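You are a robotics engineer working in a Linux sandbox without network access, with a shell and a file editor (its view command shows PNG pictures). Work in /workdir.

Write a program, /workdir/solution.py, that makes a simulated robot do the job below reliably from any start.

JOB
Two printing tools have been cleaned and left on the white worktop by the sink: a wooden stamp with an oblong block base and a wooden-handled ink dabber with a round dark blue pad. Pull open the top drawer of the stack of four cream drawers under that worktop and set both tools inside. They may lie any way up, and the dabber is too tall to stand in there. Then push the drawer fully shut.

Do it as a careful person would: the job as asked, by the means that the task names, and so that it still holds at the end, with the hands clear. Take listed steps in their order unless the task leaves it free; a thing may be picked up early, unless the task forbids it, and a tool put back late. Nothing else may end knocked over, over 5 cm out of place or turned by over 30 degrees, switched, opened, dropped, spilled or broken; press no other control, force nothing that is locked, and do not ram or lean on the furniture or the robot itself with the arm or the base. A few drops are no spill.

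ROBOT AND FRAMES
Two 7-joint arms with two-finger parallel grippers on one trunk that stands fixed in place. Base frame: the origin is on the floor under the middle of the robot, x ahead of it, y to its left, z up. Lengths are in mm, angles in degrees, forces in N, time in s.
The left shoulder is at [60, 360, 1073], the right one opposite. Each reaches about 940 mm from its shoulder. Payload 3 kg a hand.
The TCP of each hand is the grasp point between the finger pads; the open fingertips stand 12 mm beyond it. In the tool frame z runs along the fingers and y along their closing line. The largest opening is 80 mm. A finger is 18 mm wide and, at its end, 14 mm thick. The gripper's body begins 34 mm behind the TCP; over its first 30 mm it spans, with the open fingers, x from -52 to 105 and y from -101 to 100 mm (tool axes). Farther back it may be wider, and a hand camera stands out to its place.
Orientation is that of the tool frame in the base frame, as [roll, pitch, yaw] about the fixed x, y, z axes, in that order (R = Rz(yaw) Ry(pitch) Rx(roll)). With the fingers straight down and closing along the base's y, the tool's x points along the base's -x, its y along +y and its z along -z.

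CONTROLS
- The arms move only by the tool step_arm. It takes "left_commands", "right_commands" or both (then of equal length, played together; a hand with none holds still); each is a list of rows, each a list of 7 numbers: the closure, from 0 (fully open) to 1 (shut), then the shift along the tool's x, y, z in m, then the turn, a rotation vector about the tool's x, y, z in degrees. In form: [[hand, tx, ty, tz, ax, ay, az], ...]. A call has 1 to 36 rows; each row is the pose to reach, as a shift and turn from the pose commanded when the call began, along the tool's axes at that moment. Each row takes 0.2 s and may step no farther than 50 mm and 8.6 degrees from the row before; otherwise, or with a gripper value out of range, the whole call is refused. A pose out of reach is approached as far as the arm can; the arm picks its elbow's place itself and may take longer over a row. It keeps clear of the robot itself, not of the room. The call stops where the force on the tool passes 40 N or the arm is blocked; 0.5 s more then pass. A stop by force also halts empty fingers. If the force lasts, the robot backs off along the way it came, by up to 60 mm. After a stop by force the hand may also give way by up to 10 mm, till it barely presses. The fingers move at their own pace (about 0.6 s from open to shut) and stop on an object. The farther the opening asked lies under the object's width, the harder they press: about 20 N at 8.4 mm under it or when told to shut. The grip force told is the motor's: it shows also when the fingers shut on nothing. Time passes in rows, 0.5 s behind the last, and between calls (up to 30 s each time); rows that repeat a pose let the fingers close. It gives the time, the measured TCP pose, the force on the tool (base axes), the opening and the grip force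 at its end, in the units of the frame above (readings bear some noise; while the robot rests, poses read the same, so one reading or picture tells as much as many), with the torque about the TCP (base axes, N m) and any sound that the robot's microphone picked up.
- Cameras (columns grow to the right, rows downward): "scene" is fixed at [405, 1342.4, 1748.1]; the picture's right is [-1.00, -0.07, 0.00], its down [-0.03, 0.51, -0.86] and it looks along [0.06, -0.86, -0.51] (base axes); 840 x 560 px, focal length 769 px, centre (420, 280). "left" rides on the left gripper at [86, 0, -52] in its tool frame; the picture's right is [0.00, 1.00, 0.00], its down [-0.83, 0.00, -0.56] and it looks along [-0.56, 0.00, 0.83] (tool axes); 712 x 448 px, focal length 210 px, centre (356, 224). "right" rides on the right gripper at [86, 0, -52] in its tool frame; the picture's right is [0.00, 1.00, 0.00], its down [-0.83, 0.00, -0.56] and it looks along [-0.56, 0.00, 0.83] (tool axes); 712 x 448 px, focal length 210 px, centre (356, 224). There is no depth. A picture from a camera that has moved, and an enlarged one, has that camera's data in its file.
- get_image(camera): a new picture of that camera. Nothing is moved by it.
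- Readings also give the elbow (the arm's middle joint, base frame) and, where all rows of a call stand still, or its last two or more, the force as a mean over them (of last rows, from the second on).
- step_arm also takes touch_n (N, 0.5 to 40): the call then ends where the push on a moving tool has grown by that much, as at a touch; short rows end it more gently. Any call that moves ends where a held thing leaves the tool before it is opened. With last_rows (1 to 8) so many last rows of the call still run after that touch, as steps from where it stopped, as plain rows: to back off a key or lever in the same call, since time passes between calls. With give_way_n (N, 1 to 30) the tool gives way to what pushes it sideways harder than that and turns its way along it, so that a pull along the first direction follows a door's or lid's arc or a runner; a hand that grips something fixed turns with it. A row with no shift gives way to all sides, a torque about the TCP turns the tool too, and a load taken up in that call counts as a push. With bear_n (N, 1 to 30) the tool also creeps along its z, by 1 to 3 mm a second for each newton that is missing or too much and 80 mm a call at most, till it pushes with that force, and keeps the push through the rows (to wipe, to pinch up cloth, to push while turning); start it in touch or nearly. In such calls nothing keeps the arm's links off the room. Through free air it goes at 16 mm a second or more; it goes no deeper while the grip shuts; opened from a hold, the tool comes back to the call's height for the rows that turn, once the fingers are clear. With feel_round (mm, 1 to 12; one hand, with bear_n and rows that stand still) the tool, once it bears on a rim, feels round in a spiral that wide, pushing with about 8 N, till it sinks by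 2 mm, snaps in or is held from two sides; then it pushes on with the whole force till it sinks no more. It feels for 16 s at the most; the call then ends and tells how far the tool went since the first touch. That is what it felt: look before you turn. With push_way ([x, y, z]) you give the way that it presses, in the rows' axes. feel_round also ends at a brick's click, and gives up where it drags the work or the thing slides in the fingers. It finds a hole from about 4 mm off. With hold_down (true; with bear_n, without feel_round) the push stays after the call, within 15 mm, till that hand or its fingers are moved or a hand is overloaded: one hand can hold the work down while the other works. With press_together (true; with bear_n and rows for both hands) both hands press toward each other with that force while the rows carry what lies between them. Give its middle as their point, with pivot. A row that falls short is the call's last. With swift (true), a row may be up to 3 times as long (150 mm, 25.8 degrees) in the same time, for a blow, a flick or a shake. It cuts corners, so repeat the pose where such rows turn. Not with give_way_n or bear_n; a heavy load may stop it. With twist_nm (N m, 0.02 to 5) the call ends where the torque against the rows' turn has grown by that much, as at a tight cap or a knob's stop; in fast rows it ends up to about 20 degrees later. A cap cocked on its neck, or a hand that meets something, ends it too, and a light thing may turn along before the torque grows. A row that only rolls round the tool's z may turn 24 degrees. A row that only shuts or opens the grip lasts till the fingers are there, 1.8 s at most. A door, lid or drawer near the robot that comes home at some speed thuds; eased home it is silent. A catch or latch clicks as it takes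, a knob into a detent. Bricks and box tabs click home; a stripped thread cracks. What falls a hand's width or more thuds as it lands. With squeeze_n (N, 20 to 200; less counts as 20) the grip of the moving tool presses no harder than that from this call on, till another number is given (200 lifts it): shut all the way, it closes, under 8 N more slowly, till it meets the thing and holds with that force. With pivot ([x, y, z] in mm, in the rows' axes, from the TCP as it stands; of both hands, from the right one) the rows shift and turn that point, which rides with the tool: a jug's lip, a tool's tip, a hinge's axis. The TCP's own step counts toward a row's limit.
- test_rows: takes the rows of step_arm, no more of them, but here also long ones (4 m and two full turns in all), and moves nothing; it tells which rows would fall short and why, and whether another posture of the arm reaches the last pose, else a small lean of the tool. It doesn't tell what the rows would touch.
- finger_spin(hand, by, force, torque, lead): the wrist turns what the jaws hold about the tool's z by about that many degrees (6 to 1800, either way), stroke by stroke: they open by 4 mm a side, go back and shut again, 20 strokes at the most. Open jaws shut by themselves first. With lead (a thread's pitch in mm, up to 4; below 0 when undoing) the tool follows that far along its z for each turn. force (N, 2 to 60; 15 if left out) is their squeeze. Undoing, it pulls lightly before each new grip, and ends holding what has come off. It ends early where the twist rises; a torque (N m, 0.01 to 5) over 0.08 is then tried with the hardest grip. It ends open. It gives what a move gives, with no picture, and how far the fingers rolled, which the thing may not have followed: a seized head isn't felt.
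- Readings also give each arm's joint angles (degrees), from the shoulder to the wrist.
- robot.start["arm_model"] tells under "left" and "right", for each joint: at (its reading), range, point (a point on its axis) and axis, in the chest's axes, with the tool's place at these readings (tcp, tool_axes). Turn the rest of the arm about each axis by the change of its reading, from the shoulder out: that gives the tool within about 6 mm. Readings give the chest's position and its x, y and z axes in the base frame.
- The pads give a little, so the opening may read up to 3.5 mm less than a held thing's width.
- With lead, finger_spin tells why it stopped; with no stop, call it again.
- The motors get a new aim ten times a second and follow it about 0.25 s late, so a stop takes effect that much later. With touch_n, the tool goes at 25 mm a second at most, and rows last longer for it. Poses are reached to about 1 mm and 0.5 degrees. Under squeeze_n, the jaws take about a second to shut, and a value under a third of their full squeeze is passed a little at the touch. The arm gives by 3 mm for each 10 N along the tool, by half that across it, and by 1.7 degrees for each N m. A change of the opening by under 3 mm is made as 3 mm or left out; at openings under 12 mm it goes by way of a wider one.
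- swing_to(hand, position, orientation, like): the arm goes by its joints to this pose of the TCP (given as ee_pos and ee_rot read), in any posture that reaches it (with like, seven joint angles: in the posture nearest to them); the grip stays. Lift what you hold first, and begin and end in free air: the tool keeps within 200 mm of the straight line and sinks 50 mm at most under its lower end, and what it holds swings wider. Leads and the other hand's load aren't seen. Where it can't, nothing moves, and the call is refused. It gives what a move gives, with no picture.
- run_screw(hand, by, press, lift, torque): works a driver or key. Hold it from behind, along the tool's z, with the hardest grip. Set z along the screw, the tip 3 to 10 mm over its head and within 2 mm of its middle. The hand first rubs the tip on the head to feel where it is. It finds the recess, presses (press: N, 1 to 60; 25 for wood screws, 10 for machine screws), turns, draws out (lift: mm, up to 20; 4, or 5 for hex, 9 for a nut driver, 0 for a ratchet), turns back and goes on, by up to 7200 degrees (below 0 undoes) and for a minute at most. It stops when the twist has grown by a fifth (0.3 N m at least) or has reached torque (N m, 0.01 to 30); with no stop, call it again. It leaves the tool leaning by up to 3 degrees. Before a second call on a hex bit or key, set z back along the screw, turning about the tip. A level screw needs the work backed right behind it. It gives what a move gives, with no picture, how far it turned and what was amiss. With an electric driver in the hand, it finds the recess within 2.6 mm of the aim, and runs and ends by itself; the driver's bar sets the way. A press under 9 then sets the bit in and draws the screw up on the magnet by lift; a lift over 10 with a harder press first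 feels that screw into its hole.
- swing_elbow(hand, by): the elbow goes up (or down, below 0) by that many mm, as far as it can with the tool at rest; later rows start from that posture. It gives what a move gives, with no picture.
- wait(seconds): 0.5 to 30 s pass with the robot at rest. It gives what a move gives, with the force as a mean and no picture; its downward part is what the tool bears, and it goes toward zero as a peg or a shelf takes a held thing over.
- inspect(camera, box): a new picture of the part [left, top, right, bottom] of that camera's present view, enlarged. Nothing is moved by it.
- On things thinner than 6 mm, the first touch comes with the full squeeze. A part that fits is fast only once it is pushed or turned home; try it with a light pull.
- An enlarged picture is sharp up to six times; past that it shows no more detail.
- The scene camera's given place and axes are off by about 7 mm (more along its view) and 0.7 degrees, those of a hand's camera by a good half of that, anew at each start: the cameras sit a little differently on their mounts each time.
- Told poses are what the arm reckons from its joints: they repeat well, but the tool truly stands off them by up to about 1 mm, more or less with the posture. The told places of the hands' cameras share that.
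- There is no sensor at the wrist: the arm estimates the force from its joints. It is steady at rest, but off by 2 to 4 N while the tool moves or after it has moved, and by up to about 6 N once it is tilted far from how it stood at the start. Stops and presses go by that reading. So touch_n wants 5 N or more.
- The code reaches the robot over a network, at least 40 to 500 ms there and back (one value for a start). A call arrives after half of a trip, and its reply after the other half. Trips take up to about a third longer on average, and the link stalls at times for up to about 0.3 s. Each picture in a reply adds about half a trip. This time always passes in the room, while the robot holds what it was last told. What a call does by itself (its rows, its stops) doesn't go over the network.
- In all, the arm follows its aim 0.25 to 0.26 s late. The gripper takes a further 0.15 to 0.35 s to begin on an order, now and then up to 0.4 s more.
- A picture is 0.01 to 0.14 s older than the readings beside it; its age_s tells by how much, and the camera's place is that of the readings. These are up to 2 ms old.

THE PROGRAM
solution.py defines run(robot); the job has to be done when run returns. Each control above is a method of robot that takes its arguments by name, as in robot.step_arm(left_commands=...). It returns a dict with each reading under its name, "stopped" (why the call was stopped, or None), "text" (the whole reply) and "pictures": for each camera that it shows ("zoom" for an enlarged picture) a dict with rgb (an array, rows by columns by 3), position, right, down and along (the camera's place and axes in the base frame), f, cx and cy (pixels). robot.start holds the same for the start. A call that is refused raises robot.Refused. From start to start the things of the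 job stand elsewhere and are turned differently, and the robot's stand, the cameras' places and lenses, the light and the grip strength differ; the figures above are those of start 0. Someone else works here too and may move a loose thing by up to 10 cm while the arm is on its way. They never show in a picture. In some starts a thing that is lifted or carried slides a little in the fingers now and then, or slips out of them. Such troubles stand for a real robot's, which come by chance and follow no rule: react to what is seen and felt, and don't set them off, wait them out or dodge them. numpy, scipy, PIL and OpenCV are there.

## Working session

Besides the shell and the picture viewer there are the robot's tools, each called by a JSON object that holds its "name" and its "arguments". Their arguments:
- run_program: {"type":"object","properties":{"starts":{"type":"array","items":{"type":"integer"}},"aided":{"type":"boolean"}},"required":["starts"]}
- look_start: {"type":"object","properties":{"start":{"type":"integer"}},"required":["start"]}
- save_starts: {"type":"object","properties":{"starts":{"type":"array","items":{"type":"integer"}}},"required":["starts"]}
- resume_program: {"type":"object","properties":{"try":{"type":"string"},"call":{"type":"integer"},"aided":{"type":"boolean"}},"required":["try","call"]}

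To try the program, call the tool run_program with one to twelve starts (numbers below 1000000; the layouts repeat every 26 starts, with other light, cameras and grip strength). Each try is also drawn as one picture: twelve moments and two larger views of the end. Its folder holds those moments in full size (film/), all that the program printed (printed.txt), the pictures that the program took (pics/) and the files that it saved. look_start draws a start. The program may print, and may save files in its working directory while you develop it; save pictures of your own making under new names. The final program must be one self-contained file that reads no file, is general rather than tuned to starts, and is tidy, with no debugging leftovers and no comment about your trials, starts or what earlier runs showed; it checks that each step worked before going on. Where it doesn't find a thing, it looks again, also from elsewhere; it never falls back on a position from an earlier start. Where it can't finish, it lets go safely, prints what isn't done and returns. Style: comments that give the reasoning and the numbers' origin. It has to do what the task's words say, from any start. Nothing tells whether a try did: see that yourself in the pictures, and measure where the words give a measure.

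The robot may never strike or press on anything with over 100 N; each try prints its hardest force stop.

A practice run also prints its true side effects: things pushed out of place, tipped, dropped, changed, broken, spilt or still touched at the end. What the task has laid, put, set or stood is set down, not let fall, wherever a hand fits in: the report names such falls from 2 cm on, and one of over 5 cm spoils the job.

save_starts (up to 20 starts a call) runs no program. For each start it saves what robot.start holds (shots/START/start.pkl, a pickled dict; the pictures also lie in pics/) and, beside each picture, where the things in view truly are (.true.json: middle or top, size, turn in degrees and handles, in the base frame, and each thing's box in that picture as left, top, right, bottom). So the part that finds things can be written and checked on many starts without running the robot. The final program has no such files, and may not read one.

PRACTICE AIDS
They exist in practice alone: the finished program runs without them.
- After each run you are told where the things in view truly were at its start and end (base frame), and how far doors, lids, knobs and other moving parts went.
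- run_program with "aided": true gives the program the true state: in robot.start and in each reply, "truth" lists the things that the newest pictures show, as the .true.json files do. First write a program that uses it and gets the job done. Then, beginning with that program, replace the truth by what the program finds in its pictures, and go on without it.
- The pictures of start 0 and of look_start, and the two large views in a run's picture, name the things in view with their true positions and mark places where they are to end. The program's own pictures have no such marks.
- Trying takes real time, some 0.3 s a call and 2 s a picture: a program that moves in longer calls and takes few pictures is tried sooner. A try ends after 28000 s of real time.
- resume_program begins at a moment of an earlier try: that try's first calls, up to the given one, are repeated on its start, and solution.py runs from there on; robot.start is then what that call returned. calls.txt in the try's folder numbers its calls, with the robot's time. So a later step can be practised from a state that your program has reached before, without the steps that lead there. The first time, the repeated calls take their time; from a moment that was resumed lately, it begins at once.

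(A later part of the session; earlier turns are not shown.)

{"name": "run_program", "arguments": {"starts": [9,10,11,12,13,14,16,17,19,21,22,23], "aided": true}}

```text
start 9: the program ran to its end; ended at 231 s after 94 calls; force stops 0; side effects: none; picture: runs/012_start9/film.png
truly, at the start (base frame, mm): top sink unit drawer middle [738.0, -127.0, 788.0], slid to 0.0 (shut 0.0, open 455.0); thank you stamp middle [708.0, 11.0, 945.0], turned -153.0 degrees; ink dabber middle [818.0, -290.0, 957.0], turned -48.0 degrees
truly, at the end (base frame, mm): top sink unit drawer middle [738.0, -127.0, 788.0], slid to 0.0 (shut 0.0, open 455.0); thank you stamp middle [681.0, -212.0, 802.0], turned -152.0 degrees; ink dabber middle [640.0, -44.0, 786.0], turned -98.0 degrees
truly, parts that move: top sink unit drawer slides from 0 (shut) to 455 (open) mm: 0 at the start, 0 to 229.8 on the way, 0 at the end; second sink unit drawer slides from 0 (shut) to 455 (open) mm: 0 at the start, 0 to 0 on the way, 0 at the end; third sink unit drawer slides from 0 (shut) to 455 (open) mm: 0 at the start, 0 to 0 on the way, 0 at the end
At the drawer: the left hand stopped early (out of reach).
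Done: both tools are in the drawer and it is shut.

start 10: the program ran to its end; ended at 205 s after 73 calls; force stops 0; side effects: none; picture: runs/012_start10/film.png
truly, at the start (base frame, mm): top sink unit drawer middle [738.0, 73.0, 788.0], slid to 0.0 (shut 0.0, open 455.0); thank you stamp middle [529.0, -7.0, 945.0], turned 57.0 degrees; ink dabber middle [551.0, -93.0, 957.0], turned 71.0 degrees
truly, at the end (base frame, mm): top sink unit drawer middle [738.0, 73.0, 788.0], slid to 0.0 (shut 0.0, open 455.0); thank you stamp middle [733.0, 160.0, 802.0], turned 72.0 degrees; ink dabber middle [654.0, -8.0, 786.0], turned 95.0 degrees
truly, parts that move: top sink unit drawer slides from 0 (shut) to 455 (open) mm: 0 at the start, 0 to 297.5 on the way, 0 at the end; second sink unit drawer slides from 0 (shut) to 455 (open) mm: 0 at the start, 0 to 0 on the way, 0 at the end; third sink unit drawer slides from 0 (shut) to 455 (open) mm: 0 at the start, 0 to 0 on the way, 0 at the end
Done: both tools are in the drawer and it is shut.

start 11: the program ran to its end; ended at 254 s after 103 calls; force stops 1, the hardest at 40 N; side effects: none; picture: runs/012_start11/film.png
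truly, at the start (base frame, mm): top sink unit drawer middle [788.0, -177.0, 788.0], slid to 0.0 (shut 0.0, open 455.0); thank you stamp middle [883.0, 39.0, 945.0], turned 1.0 degrees; ink dabber middle [796.0, 11.0, 957.0], turned -126.0 degrees
truly, at the end (base frame, mm): top sink unit drawer middle [788.0, -177.0, 788.0], slid to 0.5 (shut 0.0, open 455.0); thank you stamp middle [742.0, -96.0, 802.0], turned 17.0 degrees
truly, parts that move: top sink unit drawer slides from 0 (shut) to 455 (open) mm: 0 at the start, 0 to 234.6 on the way, 0.5 at the end; second sink unit drawer slides from 0 (shut) to 455 (open) mm: 0 at the start, 0 to 0 on the way, 0 at the end; third sink unit drawer slides from 0 (shut) to 455 (open) mm: 0 at the start, 0 to 0 on the way, 0 at the end; tap lever turns from 0 (shut) to 40 (open) degrees: -0 at the start, -0 to -0 on the way, -0 at the end; tap spout turns from 0 (shut) to 60 (open) degrees: 0 at the start, 0 to 0 on the way, 0 at the end
At the drawer: the left hand stopped early (out of reach).
At the drawer: the left hand stopped early (stopped in row 28 (left hand): the force on the tool passed its limit at 40 N (the readings are from after the stop); the commanded pose is now the measured one).
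Giving up: there is no room to slide the drawer far enough from where the robot stands.
Not done: the drawer is not shut.

start 12: the program ran to its end; ended at 231 s after 76 calls; force stops 0; side effects: none; picture: runs/012_start12/film.png
truly, at the start (base frame, mm): top sink unit drawer middle [788.0, -27.0, 788.0], slid to 0.0 (shut 0.0, open 455.0); thank you stamp middle [583.0, 102.0, 945.0], turned 81.0 degrees; ink dabber middle [673.0, -20.0, 957.0], turned -77.0 degrees
truly, at the end (base frame, mm): top sink unit drawer middle [788.0, -27.0, 788.0], slid to 0.2 (shut 0.0, open 455.0); thank you stamp middle [786.0, -116.0, 802.0], turned 81.0 degrees; ink dabber middle [704.0, 52.0, 786.0], turned -91.0 degrees
truly, parts that move: top sink unit drawer slides from 0 (shut) to 455 (open) mm: 0 at the start, 0 to 297.7 on the way, 0.2 at the end; second sink unit drawer slides from 0 (shut) to 455 (open) mm: 0 at the start, 0 to 0 on the way, 0 at the end; third sink unit drawer slides from 0 (shut) to 455 (open) mm: 0 at the start, 0 to 0 on the way, 0 at the end
Done: both tools are in the drawer and it is shut.

start 13: the program ran to its end; ended at 284 s after 111 calls; force stops 1, the hardest at 40 N; side effects: none; picture: runs/012_start13/film.png
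truly, at the start (base frame, mm): top sink unit drawer middle [738.0, -127.0, 788.0], slid to 0.0 (shut 0.0, open 455.0); thank you stamp middle [859.0, 104.0, 945.0], turned -70.0 degrees; ink dabber middle [749.0, -170.0, 957.0], turned 57.0 degrees
truly, at the end (base frame, mm): top sink unit drawer middle [738.0, -127.0, 788.0], slid to -0.0 (shut 0.0, open 455.0); thank you stamp middle [701.0, -43.0, 802.0], turned -86.0 degrees; ink dabber middle [655.0, -223.0, 786.0], turned 91.0 degrees
truly, parts that move: top sink unit drawer slides from 0 (shut) to 455 (open) mm: 0 at the start, 0 to 227.4 on the way, -0 at the end; second sink unit drawer slides from 0 (shut) to 455 (open) mm: 0 at the start, 0 to 0 on the way, 0 at the end; third sink unit drawer slides from 0 (shut) to 455 (open) mm: 0 at the start, 0 to 0 on the way, 0 at the end; tap lever turns from 0 (shut) to 40 (open) degrees: -0 at the start, -0 to -0 on the way, -0 at the end; tap spout turns from 0 (shut) to 60 (open) degrees: 0 at the start, 0 to 0 on the way, 0 at the end
Looking again: the right hand stopped early (stopped in row 9 (right hand): the force on the tool passed its limit at 40 N (the readings are from after the stop); the commanded pose is now the measured one).
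Done: both tools are in the drawer and it is shut.

start 14: the program ran to its end; ended at 224 s after 73 calls; force stops 0; side effects: none; picture: runs/012_start14/film.png
truly, at the start (base frame, mm): top sink unit drawer middle [738.0, 23.0, 788.0], slid to 0.0 (shut 0.0, open 455.0); thank you stamp middle [644.0, 149.0, 945.0], turned 160.0 degrees; ink dabber middle [681.0, -23.0, 957.0], turned -119.0 degrees; washing-up liquid middle [1000.0, -130.0, 1022.0], turned -90.0 degrees; plastic cup middle [960.0, 22.0, 952.0], turned 90.0 degrees
truly, at the end (base frame, mm): top sink unit drawer middle [738.0, 23.0, 788.0], slid to 0.0 (shut 0.0, open 455.0); thank you stamp middle [737.0, 110.0, 802.0], turned 159.0 degrees; ink dabber middle [657.0, -61.0, 786.0], turned -87.0 degrees
truly, parts that move: top sink unit drawer slides from 0 (shut) to 455 (open) mm: 0 at the start, 0 to 297.5 on the way, 0 at the end; second sink unit drawer slides from 0 (shut) to 455 (open) mm: 0 at the start, 0 to 0 on the way, 0 at the end; third sink unit drawer slides from 0 (shut) to 455 (open) mm: 0 at the start, 0 to 0 on the way, 0 at the end
Done: both tools are in the drawer and it is shut.

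start 16: the program ran to its end; ended at 206 s after 74 calls; force stops 0; side effects: none; picture: runs/012_start16/film.png
truly, at the start (base frame, mm): top sink unit drawer middle [788.0, -77.0, 788.0], slid to 0.0 (shut 0.0, open 455.0); thank you stamp middle [816.0, 7.0, 945.0], turned -89.0 degrees; ink dabber middle [795.0, -100.0, 957.0], turned -121.0 degrees
truly, at the end (base frame, mm): top sink unit drawer middle [788.0, -77.0, 788.0], slid to 0.0 (shut 0.0, open 455.0); thank you stamp middle [800.0, 3.0, 802.0], turned -89.0 degrees; ink dabber middle [703.0, -170.0, 786.0], turned -86.0 degrees
truly, parts that move: top sink unit drawer slides from 0 (shut) to 455 (open) mm: 0 at the start, 0 to 296.7 on the way, 0 at the end; second sink unit drawer slides from 0 (shut) to 455 (open) mm: 0 at the start, 0 to 0 on the way, 0 at the end; third sink unit drawer slides from 0 (shut) to 455 (open) mm: 0 at the start, 0 to 0 on the way, 0 at the end
Done: both tools are in the drawer and it is shut.

start 17: the program ran to its end; ended at 202 s after 73 calls; force stops 0; side effects: none; picture: runs/012_start17/film.png
truly, at the start (base frame, mm): top sink unit drawer middle [839.0, -127.0, 788.0], slid to 0.0 (shut 0.0, open 455.0); thank you stamp middle [724.0, 75.0, 945.0], turned -47.0 degrees; ink dabber middle [748.0, -212.0, 957.0], turned -38.0 degrees
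truly, at the end (base frame, mm): top sink unit drawer middle [838.0, -127.0, 788.0], slid to 0.0 (shut 0.0, open 455.0); thank you stamp middle [833.0, -212.0, 802.0], turned -47.0 degrees; ink dabber middle [755.0, -32.0, 786.0], turned -96.0 degrees
truly, parts that move: top sink unit drawer slides from 0 (shut) to 455 (open) mm: 0 at the start, 0 to 294.5 on the way, 0 at the end; second sink unit drawer slides from 0 (shut) to 455 (open) mm: 0 at the start, 0 to 0 on the way, 0 at the end; third sink unit drawer slides from 0 (shut) to 455 (open) mm: 0 at the start, 0 to 0 on the way, 0 at the end
Done: both tools are in the drawer and it is shut.

start 19: the program ran to its end; ended at 214 s after 74 calls; force stops 0; side effects: none; picture: runs/012_start19/film.png
truly, at the start (base frame, mm): top sink unit drawer middle [738.0, -77.0, 788.0], slid to 0.0 (shut 0.0, open 455.0); thank you stamp middle [589.0, 104.0, 945.0], turned -156.0 degrees; ink dabber middle [651.0, -133.0, 957.0], turned -162.0 degrees; plastic cup middle [854.0, 0.0, 952.0], turned 90.0 degrees
truly, at the end (base frame, mm): top sink unit drawer middle [738.0, -77.0, 788.0], slid to 0.0 (shut 0.0, open 455.0); thank you stamp middle [723.0, -160.0, 802.0], turned -157.0 degrees; ink dabber middle [648.0, 9.0, 786.0], turned -59.0 degrees
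truly, parts that move: top sink unit drawer slides from 0 (shut) to 455 (open) mm: 0 at the start, 0 to 296.8 on the way, 0 at the end; second sink unit drawer slides from 0 (shut) to 455 (open) mm: 0 at the start, 0 to 0 on the way, 0 at the end; third sink unit drawer slides from 0 (shut) to 455 (open) mm: 0 at the start, 0 to 0 on the way, 0 at the end
Done: both tools are in the drawer and it is shut.

start 21: the program ran to its end; ended at 94 s after 29 calls; force stops 0; side effects: none; picture: runs/012_start21/film.png
truly, at the start (base frame, mm): top sink unit drawer middle [838.0, -27.0, 788.0], slid to 0.0 (shut 0.0, open 455.0); thank you stamp middle [796.0, 33.0, 945.0], turned 86.0 degrees; ink dabber middle [705.0, -31.0, 957.0], turned -58.0 degrees
truly, at the end (base frame, mm): top sink unit drawer middle [542.0, -27.0, 788.0], slid to 296.3 (shut 0.0, open 455.0); thank you stamp middle [796.0, 33.0, 945.0], turned 86.0 degrees; top sink unit drawer inside top [607.0, -27.0, 768.0], turned -90.0 degrees; ink dabber middle [705.0, -31.0, 957.0], turned -58.0 degrees; plastic cup middle [983.0, 50.0, 952.0], turned 90.0 degrees; washing-up liquid middle [1100.0, -180.0, 1022.0], turned -90.0 degrees
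truly, parts that move: top sink unit drawer slides from 0 (shut) to 455 (open) mm: 0 at the start, 0 to 296.3 on the way, 296.3 at the end; second sink unit drawer slides from 0 (shut) to 455 (open) mm: 0 at the start, 0 to 0 on the way, 0 at the end; third sink unit drawer slides from 0 (shut) to 455 (open) mm: 0 at the start, 0 to 0 on the way, 0 at the end
Traceback (most recent call last):
  File "solution.py", line 1196, in run
    try: _run(_SPY)
         ~~~~^^^^^^
  File "solution.py", line 1126, in run
    step()
    ~~~~^^
  File "solution.py", line 1099, in stow_tools
    surface = self.stow(plan.hand, plan.seen, plan.grasp)
  File "solution.py", line 1056, in stow
    held = self.pick(hand, seen, grasp)
  File "solution.py", line 998, in pick
    seen, grasp = self.follow(hand, seen, grasp, 15)
                  ~~~~~~~~~~~^^^^^^^^^^^^^^^^^^^^^^^
  File "solution.py", line 984, in follow
    again = find_tool(seen.shape, [hand.look()], self.cabinet, surface, seen)
  File "solution.py", line 1182, in find_tool
    r = _ft(shape, views, cabinet, surface, *a); _k[0] += 1
  File "solution.py", line 378, in find_tool
    agree, claimed = sum(patch.overlap(shape, pose) for patch in patches)
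    ^^^^^^^^^^^^^^
TypeError: cannot unpack non-iterable int object

start 22: the program ran to its end; ended at 202 s after 75 calls; force stops 0; side effects: none; picture: runs/012_start22/film.png
truly, at the start (base frame, mm): top sink unit drawer middle [788.0, -77.0, 788.0], slid to 0.0 (shut 0.0, open 455.0); thank you stamp middle [600.0, -110.0, 945.0], turned -154.0 degrees; ink dabber middle [620.0, -298.0, 957.0], turned -147.0 degrees; plastic cup middle [940.0, 0.0, 952.0], turned 90.0 degrees
truly, at the end (base frame, mm): top sink unit drawer middle [788.0, -77.0, 788.0], slid to 0.0 (shut 0.0, open 455.0); thank you stamp middle [785.0, -165.0, 802.0], turned -154.0 degrees; ink dabber middle [698.0, 2.0, 786.0], turned -85.0 degrees
truly, parts that move: top sink unit drawer slides from 0 (shut) to 455 (open) mm: 0 at the start, 0 to 293.3 on the way, 0 at the end; second sink unit drawer slides from 0 (shut) to 455 (open) mm: 0 at the start, 0 to 0 on the way, 0 at the end; third sink unit drawer slides from 0 (shut) to 455 (open) mm: 0 at the start, 0 to 0 on the way, 0 at the end
Done: both tools are in the drawer and it is shut.

start 23: the program ran to its end; ended at 205 s after 73 calls; force stops 0; side effects: none; picture: runs/012_start23/film.png
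truly, at the start (base frame, mm): top sink unit drawer middle [839.0, -127.0, 788.0], slid to 0.0 (shut 0.0, open 455.0); thank you stamp middle [799.0, 147.0, 945.0], turned 145.0 degrees; ink dabber middle [765.0, -163.0, 957.0], turned 42.0 degrees
truly, at the end (base frame, mm): top sink unit drawer middle [838.0, -127.0, 788.0], slid to 0.0 (shut 0.0, open 455.0); thank you stamp middle [838.0, -216.0, 802.0], turned 145.0 degrees; ink dabber middle [757.0, -54.0, 786.0], turned 96.0 degrees
truly, parts that move: top sink unit drawer slides from 0 (shut) to 455 (open) mm: 0 at the start, 0 to 296.3 on the way, 0 at the end; second sink unit drawer slides from 0 (shut) to 455 (open) mm: 0 at the start, 0 to 0 on the way, 0 at the end; third sink unit drawer slides from 0 (shut) to 455 (open) mm: 0 at the start, 0 to 0 on the way, 0 at the end; tap spout turns from 0 (shut) to 60 (open) degrees: 0 at the start, 0 to 0 on the way, 0 at the end; tap lever turns from 0 (shut) to 40 (open) degrees: -0 at the start, -0 to -0 on the way, -0 at the end
Done: both tools are in the drawer and it is shut.
```

```bash
cd /workdir && cat > dev/lg.sh <<'EOF'
#!/bin/sh
# usage: lg.sh run from to [width]
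awk -v a=$2 -v b=$3 '/^  #/{n=substr($1,2)+0} n>=a && n<=b' runs/$1/log.txt | grep -v get_image | sed 's/step_arm //; s/  */ /g; s/, /,/g; s/np.float64//g' | cut -c1-${4:-330}
EOF
chmod +x dev/lg.sh; dev/lg.sh 012_start9 8 24; echo ....; dev/lg.sh 012_start9 58 94
```

```text
 #8 32.4 swing_to l c[-140.1 0.2 1095.1] F[-0.3,2.8,-0.9] gap 34.3 q[1,-5,65,127,-60,50,16] 
 #9 36.0 l c[-55.5 -0.4 814. ] F[-2.7,1.9,0.0] gap 34.3 q[27,52,40,118,-128,94,58] 
 #10 39.4 l c[ -0.9 -1.3 804.2] F[-2.9,1.4,-2.5] gap 34.3 q[25,54,37,112,-132,89,56] {'touch_n': 10}
 #11 41.0 l c[ -0.9 -1.5 804.7] F[-2.4,1.5,-0.3] gap 11.8 q[25,54,37,112,-132,89,56] 
 #12 test_rows left every row is in reach
 #13 42.5 l c[ -4.2 -1.3 804.8] F[-2.1,-0.5,-0.7] gap 11.8 q[25,54,38,112,-131,88,55] {'touch_n': 15} stopped in row 4 (left hand): the force on the tool changed by as much as was asked; the commanded pose now lies on the row's line,as far along as the tool got
 #14 44.1 l c[ -4.2 -1.1 804.5] F[-2.4,0.5,-2.1] gap 33.7 q[24,53,38,112,-131,87,55] 
 #15 48.5 l c[-135.8 -0.1 1096.5] F[-2.4,2.3,-0.9] gap 33.7 q[-3,-7,69,126,-57,48,14] 
 #16 test_rows left every row is in reach
 #17 49.8 l c[-135.9 -0.2 1121.4] F[-0.3,2.7,-2.9] gap 33.7 q[-1,-10,65,125,-52,47,9] 
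 #18 51.7 swing_to l c[ -41.4 315. 1248.7] F[0.0,-1.4,0.3] gap 33.7 q[5,-30,27,127,-29,74,6] 
 #19 53.7 swing_to l c[-172.6 527.2 1280.9] F[0.0,-0.4,-0.6] gap 33.7 q[10,-49,-10,129,-7,99,2] 
 #20 55.7 l c[-172.6 527.2 1280.9] F[-0.1,-0.2,-0.5] gap 80.0 q[10,-49,-10,129,-7,99,2] 
> plan_slides 19.0s (60,92,'left',(0,0,44),array([ -1.4,-6.9,68. ,127.2,-58.9,49.3,15.9]),300)
 #21 62.3 l c[-172.6 527.2 1280.9] F[-0.1,-0.2,-0.5] gap 34.1 q[10,-49,-10,129,-7,99,2] 
 #22 64.3 swing_to l c[ -20.7 306.9 1202.6] F[-1.1,0.2,-0.7] gap 34.1 q[6,-17,32,123,-40,83,11] 
 #23 66.2 swing_to l c[-139.7 -40.2 1095.3] F[-2.1,4.1,-2.3] gap 34.1 q[3,11,71,117,-72,65,21] 
 #24 69.6 l c[-59.2 -42. 814.6] F[-1.3,2.6,-2.3] gap 34.1 q[32,54,38,110,-125,92,55] 
....
 #58 141.1 l c[ -89.3 -0.5 1119.1] F[0.3,-0.8,0.8] gap 79.7 q[37,12,15,95,4,79,51] 
> find5 stamp z768: c[-42. -83.7 803. ] up True m 0.83 err [2.9 1. 1. ] tilt 0
 #60 143.9 swing_to l c[ -46.5 290.7 1248.1] F[-0.1,0.9,0.4] gap 79.7 q[23,-18,3,112,-1,89,27] 
 #61 145.8 swing_to l c[-172.3 526.8 1281. ] F[-0.2,0.3,1.7] gap 79.7 q[10,-49,-9,129,-7,99,2] 
> plan_setting 0.9s (9,'[ 313.5 -162.3 1005. ] head -0 tilt 45','[-105. 85. 837.2] head -0 tilt -5','[-73.5 85. 787. ] head -0 tilt -5')
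> plan_pick 3.2s (17,'right','ink dabber','[ 314.3 -162.3 970. ] head -0 tilt 45')
 #62 152.6 r c[ 242.8 -163.4 1039.1] F[0.5,0.4,2.4] gap 80.0 q[5,15,-4,119,-41,0,43] 
> find6 ink dabber z910: c[ 312.8 -162.4 957.5] up True m 0.87 err [-2.2 0.6 0.5] tilt 0
 #64 155.7 r c[ 312.3 -164.7 968.4] F[0.5,0.0,1.4] gap 80.0 q[6,32,-6,104,-39,-2,42] 
> find7 ink dabber z910: c[ 313.9 -162.6 957.5] up True m 0.93 err [-1.2 0.4 0.5] tilt 0
 #66 157.3 r c[ 313.4 -164.3 968.3] F[-0.3,-0.7,1.2] gap 80.0 q[5,33,-5,103,-39,-1,42] 
 #67 159.5 r c[ 313.3 -164.2 968.4] F[-0.4,-0.3,1.5] gap 17.4 q[5,33,-5,103,-39,-1,42] 
> plan_setting 0.8s (17,'[ 313.5 -163.3 1003.4] head -0 tilt 45','[-105. 85. 830.4] head -0 tilt -15','[-84.9 85. 787. ] head -0 tilt -15')
 #68 161.6 r c[ 313.3 -164.8 1002.1] F[0.9,0.9,0.1] gap 17.4 q[1,29,0,104,-37,1,38] 
 #69 169.4 r c[-104.1 83.3 849.2] F[4.0,2.5,3.1] gap 17.4 q[10,15,29,136,2,41,38] 
 #70 170.4 r c[-104.6 83.4 829.3] F[5.6,2.4,1.6] gap 17.3 q[11,18,28,136,0,38,39] 
 #71 173.4 r c[-84.9 83.2 786.9] F[2.0,2.6,4.3] gap 17.2 q[13,27,24,132,-3,35,39] {'touch_n': 8}
 #72 175.0 r c[-85.4 82.9 785.7] F[0.8,2.5,1.8] gap 50.2 q[13,27,24,132,-3,35,40] 
 #73 test_rows right every row is in reach
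 #74 179.3 r c[ -85.5 84.2 1118.6] F[-0.1,2.8,0.0] gap 50.2 q[8,-7,28,117,12,82,33] 
 #75 181.0 r c[ -85.4 84.3 1118.6] F[-0.1,3.0,0.0] gap 80.0 q[8,-7,28,117,12,82,33] 
 #76 182.5 r c[ -89.9 -0.6 1119.5] F[1.0,1.4,1.5] gap 80.0 q[5,-19,22,129,12,78,23] 
> find8 ink dabber z768: c[-93.1 84.1 786.1] up False m 0.72 err [-0.4 0.8 0.1] tilt 98
 #78 184.4 swing_to r c[-173.5 -272. 1280.5] F[1.6,2.8,0.4] gap 80.0 q[-5,-48,-1,129,-1,99,-6] 
> plan_slides 2.9s (24,17,'left',(0,0,30),array([-17.5,27.2,98. ,127. ,-91.3,82.1,28.9]),0)
 #79 189.7 l c[-172.6 527.3 1280.4] F[0.1,0.8,-1.7] gap 34.0 q[10,-49,-10,128,-7,100,2] 
 #80 191.5 swing_to l c[ -62.1 422.5 1200.9] F[0.7,0.1,2.1] gap 34.0 q[1,-23,25,128,-35,94,11] 
 #81 193.3 swing_to l c[ -25.4 226.5 1078.1] F[0.9,0.9,-0.7] gap 34.0 q[-3,2,57,127,-63,88,20] 
 #82 195.2 swing_to l c[-140.1 -0.3 1095.5] F[-2.7,4.0,-1.5] gap 34.0 q[-17,25,97,126,-90,80,28] 
 #83 198.8 l c[-275.9 0.2 832.4] F[-1.7,2.3,-1.3] gap 34.0 q[32,44,56,129,-99,91,62] 
 #84 202.2 l c[-228.3 0.6 804.4] F[-4.9,2.2,-1.5] gap 34.0 q[31,46,51,127,-105,87,61] {'touch_n': 10}
 #85 203.8 l c[-228.8 0.4 803.5] F[-6.1,1.8,-1.0] gap 11.8 q[31,46,51,127,-105,87,61] 
 #86 211.6 l c[-94.4 0.4 803.7] F[-6.4,3.3,-0.9] gap 11.8 q[23,47,44,121,-116,78,54] {'touch_n': 15}
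 #87 217.8 l c[ 2. 0. 804.1] F[-4.3,1.5,-3.6] gap 11.8 q[28,52,34,112,-129,86,57] {'touch_n': 15} heard: click stopped in row 28 (left hand): the force on the tool changed by as much as was asked; the commanded pose now lies on the row's line,as far along as the tool got ARMCLEAR -47
 #88 219.4 l c[ 2. 0. 804.] F[-3.6,2.6,-3.7] gap 33.7 q[28,52,33,111,-129,86,57] 
 #89 223.8 l c[-141.5 0.3 1094.5] F[-1.1,3.7,-2.2] gap 33.7 q[12,-2,57,127,-72,57,26] 
 #90 test_rows left every row is in reach
 #91 225.1 l c[-142.1 -0.1 1119.6] F[-1.7,2.2,-3.3] gap 33.7 q[13,-6,56,126,-68,55,21] 
 #92 226.9 swing_to l c[ -40.3 328.3 1245.8] F[-0.9,-1.0,-0.4] gap 33.7 q[11,-28,23,127,-37,77,12] 
 #93 228.8 swing_to l c[-172.2 527.6 1280.7] F[2.0,1.9,0.0] gap 33.7 q[10,-49,-10,129,-7,99,2] 
 #94 230.6 l c[-172.3 527.7 1280.6] F[1.8,2.0,-0.7] gap 80.0 q[10,-49,-10,129,-7,99,2] 
!! Done: both tools are in the drawer and it is shut.
```

```bash
cd /workdir && dev/lg.sh 012_start11 8 24; echo ....; dev/lg.sh 012_start11 62 104
```

```text
 #8 31.8 swing_to l c[-139.8 -0.3 1095.5] F[1.2,-0.9,1.5] gap 33.9 q[7,18,65,112,-77,66,18] 
 #9 35.3 l c[-53.6 -0.8 814.2] F[1.4,-0.6,4.2] gap 33.9 q[32,57,36,103,-129,88,52] 
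 #10 38.7 l c[ 0.5 -1. 804.9] F[2.0,-0.1,2.7] gap 33.9 q[31,60,33,95,-132,82,50] {'touch_n': 10}
 #11 40.2 l c[ 0.9 -1. 804.9] F[2.2,0.0,2.8] gap 11.7 q[31,60,33,95,-132,82,50] 
 #12 test_rows left left hand would fall short: row 11,12,13,14 (row 11: the arm would meet the other arm; short by 17.0 mm and 0.0 degrees; another posture of the arm reaches the last pose)
 #13 test_rows left left hand would fall short: row 11,12,13,14 (row 11: the arm would meet the other arm; short by 20.0 mm and 0.0 degrees; another posture of the arm reaches the last pose)
 #14 test_rows left left hand would fall short: row 11,12,13,14 (row 11: the arm would meet the other arm; short by 22.0 mm and 0.0 degrees; another posture of the arm reaches the last pose)
 #15 test_rows left left hand would fall short: row 11,12,13,14 (row 11: the arm would meet the other arm; short by 22.0 mm and 0.0 degrees; another posture of the arm reaches the last pose)
 #16 test_rows left left hand would fall short: row 11,12,13,14 (row 11: the arm would meet the other arm; short by 18.0 mm and 0.0 degrees; another posture of the arm reaches the last pose)
 #17 test_rows left left hand would fall short: row 11,12,13,14 (row 11: the arm would meet the other arm; short by 9.0 mm and 0.0 degrees; another posture of the arm reaches the last pose)
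 #18 test_rows left left hand would fall short: row 12,13,14 (row 12: the arm would meet the other arm; short by 24.0 mm and 0.0 degrees; another posture of the arm reaches the last pose)
 #19 48.4 l c[-129.5 -1.1 805.3] F[6.5,-5.0,2.8] gap 11.7 q[23,53,47,109,-112,73,44] {'touch_n': 15}
 #20 54.3 l c[-226.7 -1.2 805.9] F[6.7,-3.5,4.9] gap 11.7 q[24,51,53,116,-103,75,47] {'touch_n': 15}
 #21 56.3 l c[-226.7 -1.2 805.9] F[1.9,-0.3,1.3] gap 33.9 q[24,51,53,116,-103,75,47] 
 #22 60.9 l c[-140.4 0.4 1094. ] F[1.9,-1.2,0.2] gap 33.9 q[0,27,77,112,-85,74,20] 
 #23 test_rows left every row is in reach
 #24 62.1 l c[-140.6 0.6 1119. ] F[0.7,-2.0,0.3] gap 33.9 q[-2,25,79,111,-82,74,17] 
....
 #62 155.5 swing_to l c[-224.7 580.2 1279.6] F[-0.1,-1.1,0.9] gap 80.0 q[10,-49,-10,129,-7,100,2] 
> plan_setting 1.3s (9,'[ 97.5 -49.4 994. ] head 0 tilt 15','[-45. 85. 835.] head -0 tilt 15','[-45. 85. 815.] head -0 tilt 15')
> plan_pick 3.4s (21,'right','stamp','[ 98.3 -49.5 959. ] head 0 tilt 15')
 #63 162.3 r c[ 72.3 -49.4 1055.5] F[1.9,2.3,2.3] gap 80.0 q[5,0,8,125,-5,40,17] 
> find9 stamp z910: c[ 97.9 -50.2 945. ] up True m 0.90 err [-0.5 -0.9 0. ] tilt 0
 #65 165.0 r c[ 97.9 -51. 958.3] F[0.0,1.5,1.4] gap 80.0 q[5,12,6,125,-9,28,20] 
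> find10 stamp z910: c[ 97.9 -49.9 945. ] up True m 0.86 err [-0.5 -0.6 0. ] tilt 0
 #67 166.3 r c[ 98.1 -50.1 958.7] F[-0.2,1.7,1.3] gap 80.0 q[5,12,6,125,-9,28,20] 
 #68 168.2 r c[ 98. -50.1 958.5] F[-0.2,1.7,1.3] gap 19.9 q[5,12,6,125,-9,28,20] 
> plan_setting 1.3s (8,'[ 98.9 -50.3 993.6] head 0 tilt 15','[-45. 85. 834.6] head 0 tilt 15','[-45. 85. 814.6] head 0 tilt 15')
 #69 170.8 r c[ 98.8 -50.3 993. ] F[1.4,1.2,-0.4] gap 19.5 q[5,9,7,123,-8,32,18] 
 #70 175.8 r c[-45.3 84.5 833.5] F[0.8,1.4,0.6] gap 19.5 q[20,18,6,138,-42,12,67] 
 #71 177.4 r c[-44.8 84.9 815.3] F[2.9,2.5,-0.1] gap 19.1 q[23,21,3,137,-46,10,70] {'touch_n': 8}
 #72 179.1 r c[-45. 84.8 814.1] F[3.0,4.1,-1.0] gap 50.3 q[23,21,2,137,-46,10,71] 
 #73 test_rows right every row is in reach
 #74 183.1 r c[ -44.9 84.6 1119.8] F[1.5,1.4,0.1] gap 50.3 q[16,-13,15,129,-5,50,35] 
 #75 184.5 r c[ -44.8 84.7 1119.7] F[1.5,1.4,0.1] gap 80.0 q[16,-13,15,129,-5,50,35] 
 #76 186.1 r c[ -90.3 0.4 1120.2] F[1.1,2.8,0.2] gap 80.0 q[15,-15,6,126,5,78,20] 
> find11 stamp z768: c[-45.1 82.9 803. ] up True m 0.85 err [ 0.7 -1.6 1. ] tilt 0
 #78 188.3 swing_to r c[-223.1 -220.5 1279.1] F[0.4,2.5,0.9] gap 80.0 q[0,-48,-5,129,-3,99,-3] 
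> plan_slides 2.7s (22,17,'left',(0,0,30),array([ 1.4,28.2,77.1,114.1,-93.2,78.5,24.8]),0)
 #79 192.6 l c[-224.5 580.1 1279.5] F[-0.2,-0.7,0.8] gap 34.3 q[10,-49,-10,129,-7,100,2] 
 #80 194.7 swing_to l c[ -49. 371.8 1186.4] F[0.4,-0.7,2.3] gap 34.3 q[7,-10,31,121,-50,89,13] 
 #81 196.6 swing_to l c[-139.7 0.8 1095.2] F[1.4,-0.3,1.1] gap 34.3 q[3,25,74,113,-91,76,25] 
 #82 198.6 l c[-270.3 0.7 1011.2] F[2.4,-1.2,3.1] gap 34.3 q[17,28,71,122,-90,86,40] left hand out of reach,approached as far as the arm can: row 7 (row 7: the arm would meet the other arm; short by 4.0 mm and 0.0 degrees)
 #83 200.8 l c[-140.3 -0. 1094.7] F[1.6,-0.7,2.1] gap 34.3 q[2,25,74,114,-91,75,24] 
!! At the drawer: the left hand stopped early (out of reach).
 #84 test_rows left every row is in reach
 #85 202.0 l c[-140.3 -0.1 1120.2] F[1.2,-1.0,0.9] gap 34.3 q[0,23,76,112,-88,75,22] 
 #86 204.0 swing_to l c[ -52.4 367.1 1207. ] F[0.7,-2.7,2.5] gap 34.3 q[6,-13,32,121,-48,87,12] 
 #87 206.1 swing_to l c[-224.1 580.7 1279.2] F[0.3,-0.9,-0.4] gap 34.3 q[10,-49,-10,129,-7,100,2] 
 #88 208.2 l c[-224.1 580.5 1279.3] F[0.1,-0.9,-0.5] gap 80.0 q[10,-49,-10,129,-7,100,2] 
> plan_slides 2.4s (22,17,'left',(0,0,30),array([ 1.4,28.2,77.1,114.1,-93.2,78.5,24.8]),0)
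 #89 212.4 l c[-224.1 580.5 1279.3] F[0.2,-0.9,-0.4] gap 34.3 q[10,-49,-10,129,-7,100,2] 
 #90 214.4 swing_to l c[ -33.4 380.9 1198.1] F[1.3,-0.9,1.8] gap 34.3 q[2,-14,32,124,-51,80,15] 
 #91 216.3 swing_to l c[-139.8 0.7 1095.2] F[1.8,-1.7,1.6] gap 34.3 q[-4,17,74,119,-93,58,27] 
 #92 219.9 l c[-273.3 8.3 831.5] F[1.7,-1.4,2.4] gap 34.3 q[30,44,51,126,-113,81,60] 
 #93 223.2 l c[-226.4 -1.9 804.1] F[0.2,-1.3,2.4] gap 34.3 q[29,48,47,121,-119,78,58] {'touch_n': 10}
 #94 224.8 l c[-228.3 -1.7 801.1] F[-1.7,-3.7,-1.5] gap 11.7 q[29,49,47,121,-119,78,58] 
 #95 232.5 l c[-93. -1.3 801.6] F[-2.8,0.3,-0.2] gap 11.7 q[23,51,41,111,-127,67,52] {'touch_n': 15} ARMCLEAR 4
 #96 238.9 l c[ 14.3 0.1 804.2] F[2.1,-1.2,2.5] gap 0.0 q[28,58,31,98,-142,75,54] {'touch_n': 15} heard: click stopped in row 28 (left hand): the force on the tool passed its limit at 40 N (the readings are from after the stop); the commanded pose is now the measured one ARMCLEAR -47
 #97 240.7 l c[ 13.6 -0.3 804. ] F[2.1,-1.0,2.5] gap 33.9 q[28,58,31,98,-142,74,54] 
 #98 245.2 l c[-138.5 -0.5 1096.1] F[1.2,-0.8,0.7] gap 33.9 q[12,9,54,119,-86,49,27] 
!! At the drawer: the left hand stopped early (stopped in row 28 (left hand): the force on the tool passed its limit at 40 N (the readings are from after the stop); the commanded pose is now the measured one).
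 #99 test_rows left every row is in reach
 #100 246.4 l c[-138.1 -0.8 1120.9] F[1.0,-1.7,1.2] gap 33.9 q[11,6,54,118,-83,48,23] 
 #101 248.9 swing_to l c[ -41.2 377.6 1251.2] F[0.4,-1.7,2.3] gap 33.9 q[11,-21,21,123,-45,74,13] 
 #102 250.6 swing_to l c[-224.1 580.4 1279.2] F[0.4,-1.3,0.8] gap 33.9 q[10,-49,-10,129,-7,99,2] 
 #103 253.5 l c[-223.9 580. 1279.6] F[-0.4,-2.0,0.7] gap 80.0 q[10,-49,-10,129,-7,99,2] 
> plan_slides 0.2s []
!! Giving up: there is no room to slide the drawer far enough from where the robot stands.
!! Not done: the drawer is not shut.
```

```bash
cd /workdir && dev/lg.sh 012_start9 25 40 260 | grep -v swing_to; echo ....; dev/lg.sh 012_start11 27 58 200 | grep -E "^>|!!|#(3[0-9]|5[0-6]) [0-9.]* [lr] " ; echo ....; dev/lg.sh 012_start13 28 92 250 | grep -v -E "swing_to|test_rows"
```

```text
 #25 73.0 l c[ -5. -42.2 804.2] F[-5.9,3.8,-0.7] gap 34.1 q[30,57,36,104,-129,87,53] {'touch_n': 10}
 #26 74.8 l c[ -4.8 -41.8 805.2] F[-4.6,4.2,1.1] gap 11.8 q[30,57,36,105,-129,87,53] 
 #27 test_rows left left hand would fall short: row 13,14 (row 13: the arm would meet the other arm; short by 33.0 mm and 0.0 degrees; no clear posture reaches the last pose from here; it does with the tool turned by [0.0,15.0,0.0] degrees about the base axes)
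 #28 test_rows left left hand would fall short: row 13,14 (row 13: the arm would meet the other arm; short by 40.0 mm and 0.0 degrees; no clear posture reaches the last pose from here; it does with the tool turned by [0.0,15.0,0.0] degrees about the base axes)
 #29 test_rows left left hand would fall short: row 12,13,14 (row 12: the arm would meet the other arm; short by 7.0 mm and 0.0 degrees; another posture of the arm reaches the last pose)
 #30 test_rows left left hand would fall short: row 12,13,14 (row 12: the arm would meet the other arm; short by 12.0 mm and 0.0 degrees; another posture of the arm reaches the last pose)
 #31 test_rows left left hand would fall short: row 12,13,14 (row 12: the arm would meet the other arm; short by 18.0 mm and 0.0 degrees; another posture of the arm reaches the last pose)
 #32 test_rows left left hand would fall short: row 12,13,14 (row 12: the arm would meet the other arm; short by 21.0 mm and 0.0 degrees; another posture of the arm reaches the last pose)
 #33 test_rows left left hand would fall short: row 12,13,14 (row 12: the arm would meet the other arm; short by 21.0 mm and 0.0 degrees; another posture of the arm reaches the last pose)
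 #34 83.3 l c[-129.4 -42. 807.6] F[1.9,2.2,6.3] gap 11.8 q[23,51,50,116,-110,77,49] {'touch_n': 15}
 #35 89.5 l c[-227.7 -41.8 808.3] F[4.1,4.4,9.7] gap 11.8 q[25,50,57,120,-101,79,51] {'touch_n': 15}
 #36 91.8 l c[-227.7 -41.8 808.3] F[-1.0,2.9,-1.2] gap 33.8 q[25,50,57,120,-101,79,51] 
 #37 93.8 l c[-267.7 -40.1 903.1] F[-2.1,2.7,-1.2] gap 33.8 q[19,40,69,125,-90,81,47] left hand out of reach,approached as far as the arm can: row 7 (row 7: the arm would meet the other arm; short by 12.0 mm and 0.0 degrees)
!! At the drawer: the left hand stopped early (out of reach).
 #38 test_rows left left hand would fall short: row 1,2,3,4,5 (row 1: the arm would meet the other arm; short by 42.0 mm and 0.0 degrees; another posture of the arm reaches the last pose)
 #39 test_rows left every row is in reach
 #40 97.2 l c[-281.5 -2.1 1120. ] F[-1.9,3.4,-0.8] gap 33.8 q[-13,31,111,125,-72,91,29] 
....
> plan_setting 2.0s (6,'[ 243.3 189.3 1005. ] head 0 tilt 45','[-105. -85. 837.2] head 0 tilt -5','[-73.5 -85. 787. ] head 0 tilt -5')
> plan_pick 20.4s (16,'left','ink dabber','[244.1 188.7 970. ] head 0 tilt 45')
> find3 ink dabber z910: c[242.5 192.4 957.5] up True m 0.81 err [-0.5 0.5 0.5] tilt 0
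 #30 80.8 l c[242.6 193.6 968.7] F[0.5,-1.4,0.9] gap 80.0 q[19,41,6,84,-62,23,75] 
> find4 ink dabber z910: c[243.2 192.1 957.5] up True m 0.79 err [0.2 0.1 0.5] tilt 0
 #32 82.0 l c[243.3 193.2 968.7] F[0.3,-0.9,0.9] gap 80.0 q[19,41,6,84,-62,23,75] 
 #33 84.0 l c[243.2 193.1 968.8] F[0.2,-0.9,0.9] gap 17.6 q[19,41,6,84,-62,23,75] 
> plan_setting 1.7s (6,'[ 243.1 193.1 1003.8] head 0 tilt 45','[-105. -85. 836.5] head 0 tilt -5','[-73.6 -85. 787. ] head 0 tilt -5')
 #34 86.1 l c[ 243. 194.3 1003.2] F[0.2,-1.6,0.3] gap 17.6 q[18,38,8,84,-59,25,71] 
 #35 93.8 l c[-104.1 -84.1 947.4] F[0.1,-0.4,0.9] gap 18.3 q[35,47,32,72,-19,68,66] 
 #36 95.8 l c[-102.3 -82.8 835.6] F[3.8,-1.0,1.4] gap 17.6 q[37,55,28,74,-22,58,67] 
 #37 97.9 l c[-92.7 -84.3 818.3] F[0.0,-0.9,0.3] gap 17.6 q[37,58,27,70,-22,59,65] {'touch_n': 8} stopped in row 8 (left hand): the force on the tool changed by as much as was asked; the commanded pos
 #38 99.5 l c[-93.7 -84.2 818.5] F[0.9,-1.2,0.9] gap 50.3 q[38,58,27,70,-22,59,66] 
> find5 ink dabber z768: c[-95.5 -82. 786.1] up False m 0.61 err [1.1 1.6 0.1] tilt 98
> plan_setting 3.0s None
> plan_setting 3.4s None
> plan_setting 3.0s None
> plan_setting 1.1s None
> plan_setting 1.7s (10,'[ 329.5 218.8 1002. ] head -15 tilt 45','[-45. 85. 843.] head 30 tilt 45','[-45. 85. 823.] head 30 tilt 45')
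> plan_pick 16.8s (12,'left','stamp','[329.5 218.8 967. ] head -15 tilt 45')
> find6 stamp z910: c[329.9 220.3 945. ] up True m 0.87 err [-0. 0.2 0. ] tilt 0
> find7 stamp z910: c[332.5 219.2 945. ] up True m 0.75 err [ 2.6 -1. 0. ] tilt 0
 #50 129.8 l c[331.9 221.8 963.4] F[0.8,-1.9,1.2] gap 80.0 q[21,55,-1,66,-13,14,18] 
 #51 131.6 l c[332.3 221.5 963.5] F[1.0,-0.7,1.0] gap 23.8 q[21,55,-1,65,-13,14,18] 
> plan_setting 1.8s None
> plan_setting 1.8s (23,'[332.6 221.8 998.5] head -15 tilt 45','[100. -50. 981.6] head 0 tilt 45','[100. -50. 961.6] head 0 tilt 45')
 #52 136.4 l c[332.3 223.7 995.1] F[1.8,-0.6,-0.5] gap 23.4 q[21,52,0,66,-13,17,16] 
 #53 141.9 l c[100.3 -48.3 978.5] F[2.1,-1.0,1.3] gap 23.4 q[68,51,-30,72,-22,34,70] 
 #54 143.5 l c[100.3 -48.8 963.2] F[2.4,-1.3,9.0] gap 23.4 q[68,52,-30,72,-22,32,71] {'touch_n': 8}
 #55 145.5 l c[100.3 -48.8 963.2] F[1.6,-0.8,1.9] gap 50.3 q[68,52,-30,72,-22,32,71] 
....
 #35 89.0 l c[-226.4 -41.7 804.7] F[2.9,-0.5,1.1] gap 11.7 q[25,50,55,120,-101,78,52] {'touch_n': 15}
 #36 91.0 l c[-226.4 -41.7 804.7] F[-1.0,3.5,1.1] gap 33.7 q[25,50,55,120,-101,78,52] 
 #37 98.2 l c[-140.3 -40.1 1095.5] F[-1.7,4.8,0.9] gap 33.7 q[135,9,-68,119,-55,49,14] 
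 #39 99.5 l c[-139.4 -39.6 1119.7] F[-2.8,4.5,0.3] gap 33.7 q[136,5,-67,118,-57,53,12] 
 #43 107.4 l c[-176.5 527.1 1279.9] F[-1.6,2.5,-0.6] gap 79.6 q[11,-49,-10,129,-8,100,3] 
> plan_setting 0.7s (6,'[ 247. -42.3 1005. ] head -0 tilt 45','[-105. -85. 837.2] head 0 tilt -5','[-73.5 -85. 787. ] head 0 tilt -5')
> plan_pick 6.8s (17,'right','ink dabber','[247.6 -42. 970. ] head 0 tilt 45')
 #44 116.2 r c[ 176.4 -42.9 1039.8] F[1.2,1.5,3.3] gap 80.0 q[-12,10,26,122,-75,13,80] 
> find3 ink dabber z910: c[246.1 -42. 957.5] up True m 0.86 err [ 1.5 -0.4 0.5] tilt 0
 #46 119.0 r c[245.7 -42.4 968.9] F[2.0,0.4,3.3] gap 80.0 q[-8,28,22,106,-87,15,88] 
> find4 ink dabber z910: c[245. -41.6 957.5] up True m 0.89 err [0.4 0. 0.5] tilt 0
 #48 120.5 r c[244.2 -42.4 968.6] F[2.0,0.7,2.4] gap 80.0 q[-8,28,21,107,-87,15,88] 
 #49 122.5 r c[244.2 -42.5 968.4] F[1.7,1.0,2.2] gap 17.2 q[-8,28,21,107,-87,15,88] 
> plan_setting 0.8s (7,'[ 244.5 -42.8 1003.4] head 0 tilt 45','[-105. -85. 836.9] head 0 tilt -5','[-71.8 -85. 787. ] head 0 tilt -5')
 #50 124.7 r c[ 244.2 -43.5 1002.4] F[2.8,1.0,2.0] gap 17.2 q[-9,24,23,108,-79,15,80] 
 #51 131.5 r c[-104.9 -85.4 837.6] F[3.5,1.2,0.0] gap 17.2 q[-19,2,42,158,0,23,22] 
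 #52 133.8 r c[-90.4 -85.5 816.7] F[-0.1,2.2,-0.7] gap 17.2 q[-18,10,37,154,-10,23,28] {'touch_n': 8} stopped in row 9 (right hand): the force on the tool passed its limit at 40 N (the readings are from after the stop); the commanded pose is now the 
 #53 140.2 r c[243.6 -41.7 989.5] F[2.3,1.1,1.9] gap 17.2 q[-14,27,29,107,-86,17,85] 
 #54 141.8 r c[244.5 -41.1 971.9] F[1.3,2.3,2.7] gap 17.2 q[-12,29,27,107,-89,17,88] {'touch_n': 8}
 #55 143.4 r c[244.5 -41.2 971.9] F[1.4,2.2,3.0] gap 50.2 q[-13,29,27,107,-89,17,88] 
 #57 145.9 r c[ 242.7 -41.3 1122.3] F[1.7,1.5,2.1] gap 50.2 q[-23,16,40,108,-56,22,58] 
 #58 147.5 r c[ 242.7 -41.5 1122.2] F[1.7,1.4,2.1] gap 80.0 q[-23,16,40,108,-56,22,58] 
!! Looking again: the right hand stopped early (stopped in row 9 (right hand): the force on the tool passed its limit at 40 N (the readings are from after the stop); the commanded pose is now the measured one).
 #59 149.7 r c[ 97.2 30.3 1171.3] F[0.3,1.7,0.4] gap 80.0 q[-27,7,56,99,-8,71,31] 
> find5 ink dabber z910: c[243.7 -41.5 957.5] up True m 0.74 err [ 2.1 -0.9 0.5] tilt 0
> plan_setting 1.0s (6,'[ 243.1 -41.9 1005. ] head -0 tilt 45','[-105. -85. 837.2] head 0 tilt -5','[-73.5 -85. 787. ] head 0 tilt -5')
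> plan_pick 11.2s (17,'right','ink dabber','[243.7 -41.5 970. ] head 0 tilt 45')
 #63 162.6 r c[ 172.1 -42.4 1039. ] F[2.4,1.4,2.8] gap 80.0 q[-14,10,28,122,-75,13,80] 
> find6 ink dabber z910: c[242.3 -41.1 957.5] up True m 0.86 err [ 0.7 -0.5 0.5] tilt 0
 #65 165.7 r c[241.2 -42.5 967.3] F[1.4,0.6,2.7] gap 80.0 q[-9,28,23,107,-88,16,88] 
> find7 ink dabber z910: c[240.8 -41.5 957.5] up True m 0.89 err [-0.8 -0.9 0.5] tilt 0
 #67 167.2 r c[239.6 -42.1 967.7] F[1.1,0.3,1.8] gap 80.0 q[-9,28,23,107,-88,16,88] 
 #68 169.2 r c[239.6 -42.1 967.6] F[1.2,0.7,1.9] gap 17.2 q[-9,28,23,107,-88,16,88] 
> plan_setting 2.1s (8,'[ 239.7 -42.6 1002.6] head 0 tilt 45','[-105. -85. 836.8] head 0 tilt -5','[-70.3 -85. 787. ] head 0 tilt -5')
 #69 171.4 r c[ 237.8 -43.1 1000.5] F[1.7,2.5,2.3] gap 17.2 q[-11,24,25,109,-80,16,81] 
 #70 178.3 r c[-106.6 -86.9 835.9] F[-0.3,1.9,0.4] gap 17.2 q[-19,2,41,158,0,23,22] 
 #71 180.4 r c[-94.6 -86.6 818. ] F[-0.1,1.4,-0.5] gap 17.2 q[-21,9,40,155,-12,22,30] {'touch_n': 8} stopped in row 8 (right hand): the force on the tool changed by as much as was asked; the commanded pose now lies on the row's line,as far along as t
 #72 182.1 r c[-94.7 -86.5 818.3] F[-1.3,1.1,0.9] gap 50.2 q[-21,9,40,156,-12,22,30] 
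 #74 186.2 r c[ -96.8 -87.2 1120.5] F[-0.3,2.2,0.1] gap 50.2 q[-15,-35,31,138,18,78,5] 
 #75 187.8 r c[ -96.7 -87.2 1120.4] F[-0.2,2.2,0.0] gap 80.0 q[-15,-35,31,138,18,78,5] 
 #76 189.3 r c[ -91.5 0.3 1120. ] F[-1.7,1.3,-0.8] gap 80.0 q[-15,-25,40,129,20,80,16] 
> find8 ink dabber z768: c[-72.5 -94. 786.1] up False m 0.74 err [3.8 1.4 0.1] tilt 98
> plan_setting 3.0s None
> plan_setting 3.1s None
> plan_setting 1.9s (6,'[363.2 236.4 994. ] head 15 tilt 30','[-30. 85. 835.] head 0 tilt 30','[-30. 85. 815.] head 0 tilt 30')
> plan_pick 11.8s (16,'left','stamp','[364.2 235.9 959. ] head 15 tilt 30')
 #79 204.2 l c[ 315.2 222.1 1045.4] F[-2.0,2.7,2.5] gap 79.6 q[21,37,1,76,-26,44,51] 
> find9 stamp z910: c[354.7 233.7 945. ] up True m 0.90 err [0.8 1. 0. ] tilt 0
 #81 207.2 l c[354. 233. 958.5] F[-0.5,2.4,1.9] gap 79.6 q[19,50,0,66,-25,40,51] 
> find10 stamp z910: c[354.7 233.7 945. ] up True m 0.81 err [0.8 1. 0. ] tilt 0
 #83 208.6 l c[354. 233. 958.7] F[-0.5,2.4,1.9] gap 79.6 q[19,50,0,66,-25,40,51] 
 #84 210.6 l c[354. 233. 958.4] F[-0.5,2.4,1.9] gap 20.0 q[19,50,0,66,-25,40,51] 
> plan_setting 2.0s (6,'[353.9 233.3 993.4] head 15 tilt 30','[-30. 85. 834.4] head 0 tilt 30','[-30. 85. 814.4] head 0 tilt 30')
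 #85 213.5 l c[353.2 232.9 992.6] F[-1.0,2.2,-0.9] gap 19.9 q[19,47,0,66,-25,43,49] 
 #86 221.2 l c[-30.7 84.6 834.2] F[-0.2,4.2,0.4] gap 19.6 q[47,24,-4,126,-70,19,110] 
 #87 222.8 l c[-30.2 84.9 814.9] F[0.8,4.0,3.5] gap 19.4 q[48,27,-5,124,-74,18,113] {'touch_n': 8}
 #88 224.4 l c[-30.4 84.9 813.5] F[-0.1,3.1,1.9] gap 50.4 q[48,27,-5,124,-74,18,114] 
 #90 228.5 l c[ -30.9 84.4 1119.8] F[-0.3,2.9,-0.4] gap 50.4 q[43,-5,5,124,-31,44,67] 
 #91 230.1 l c[ -30.9 84.4 1119.7] F[-0.4,3.0,-0.4] gap 80.0 q[43,-5,5,124,-31,44,67] 
 #92 232.2 l c[ -91.4 -0.7 1119.8] F[-0.4,1.7,0.3] gap 80.0 q[44,11,7,95,6,79,50] 
```

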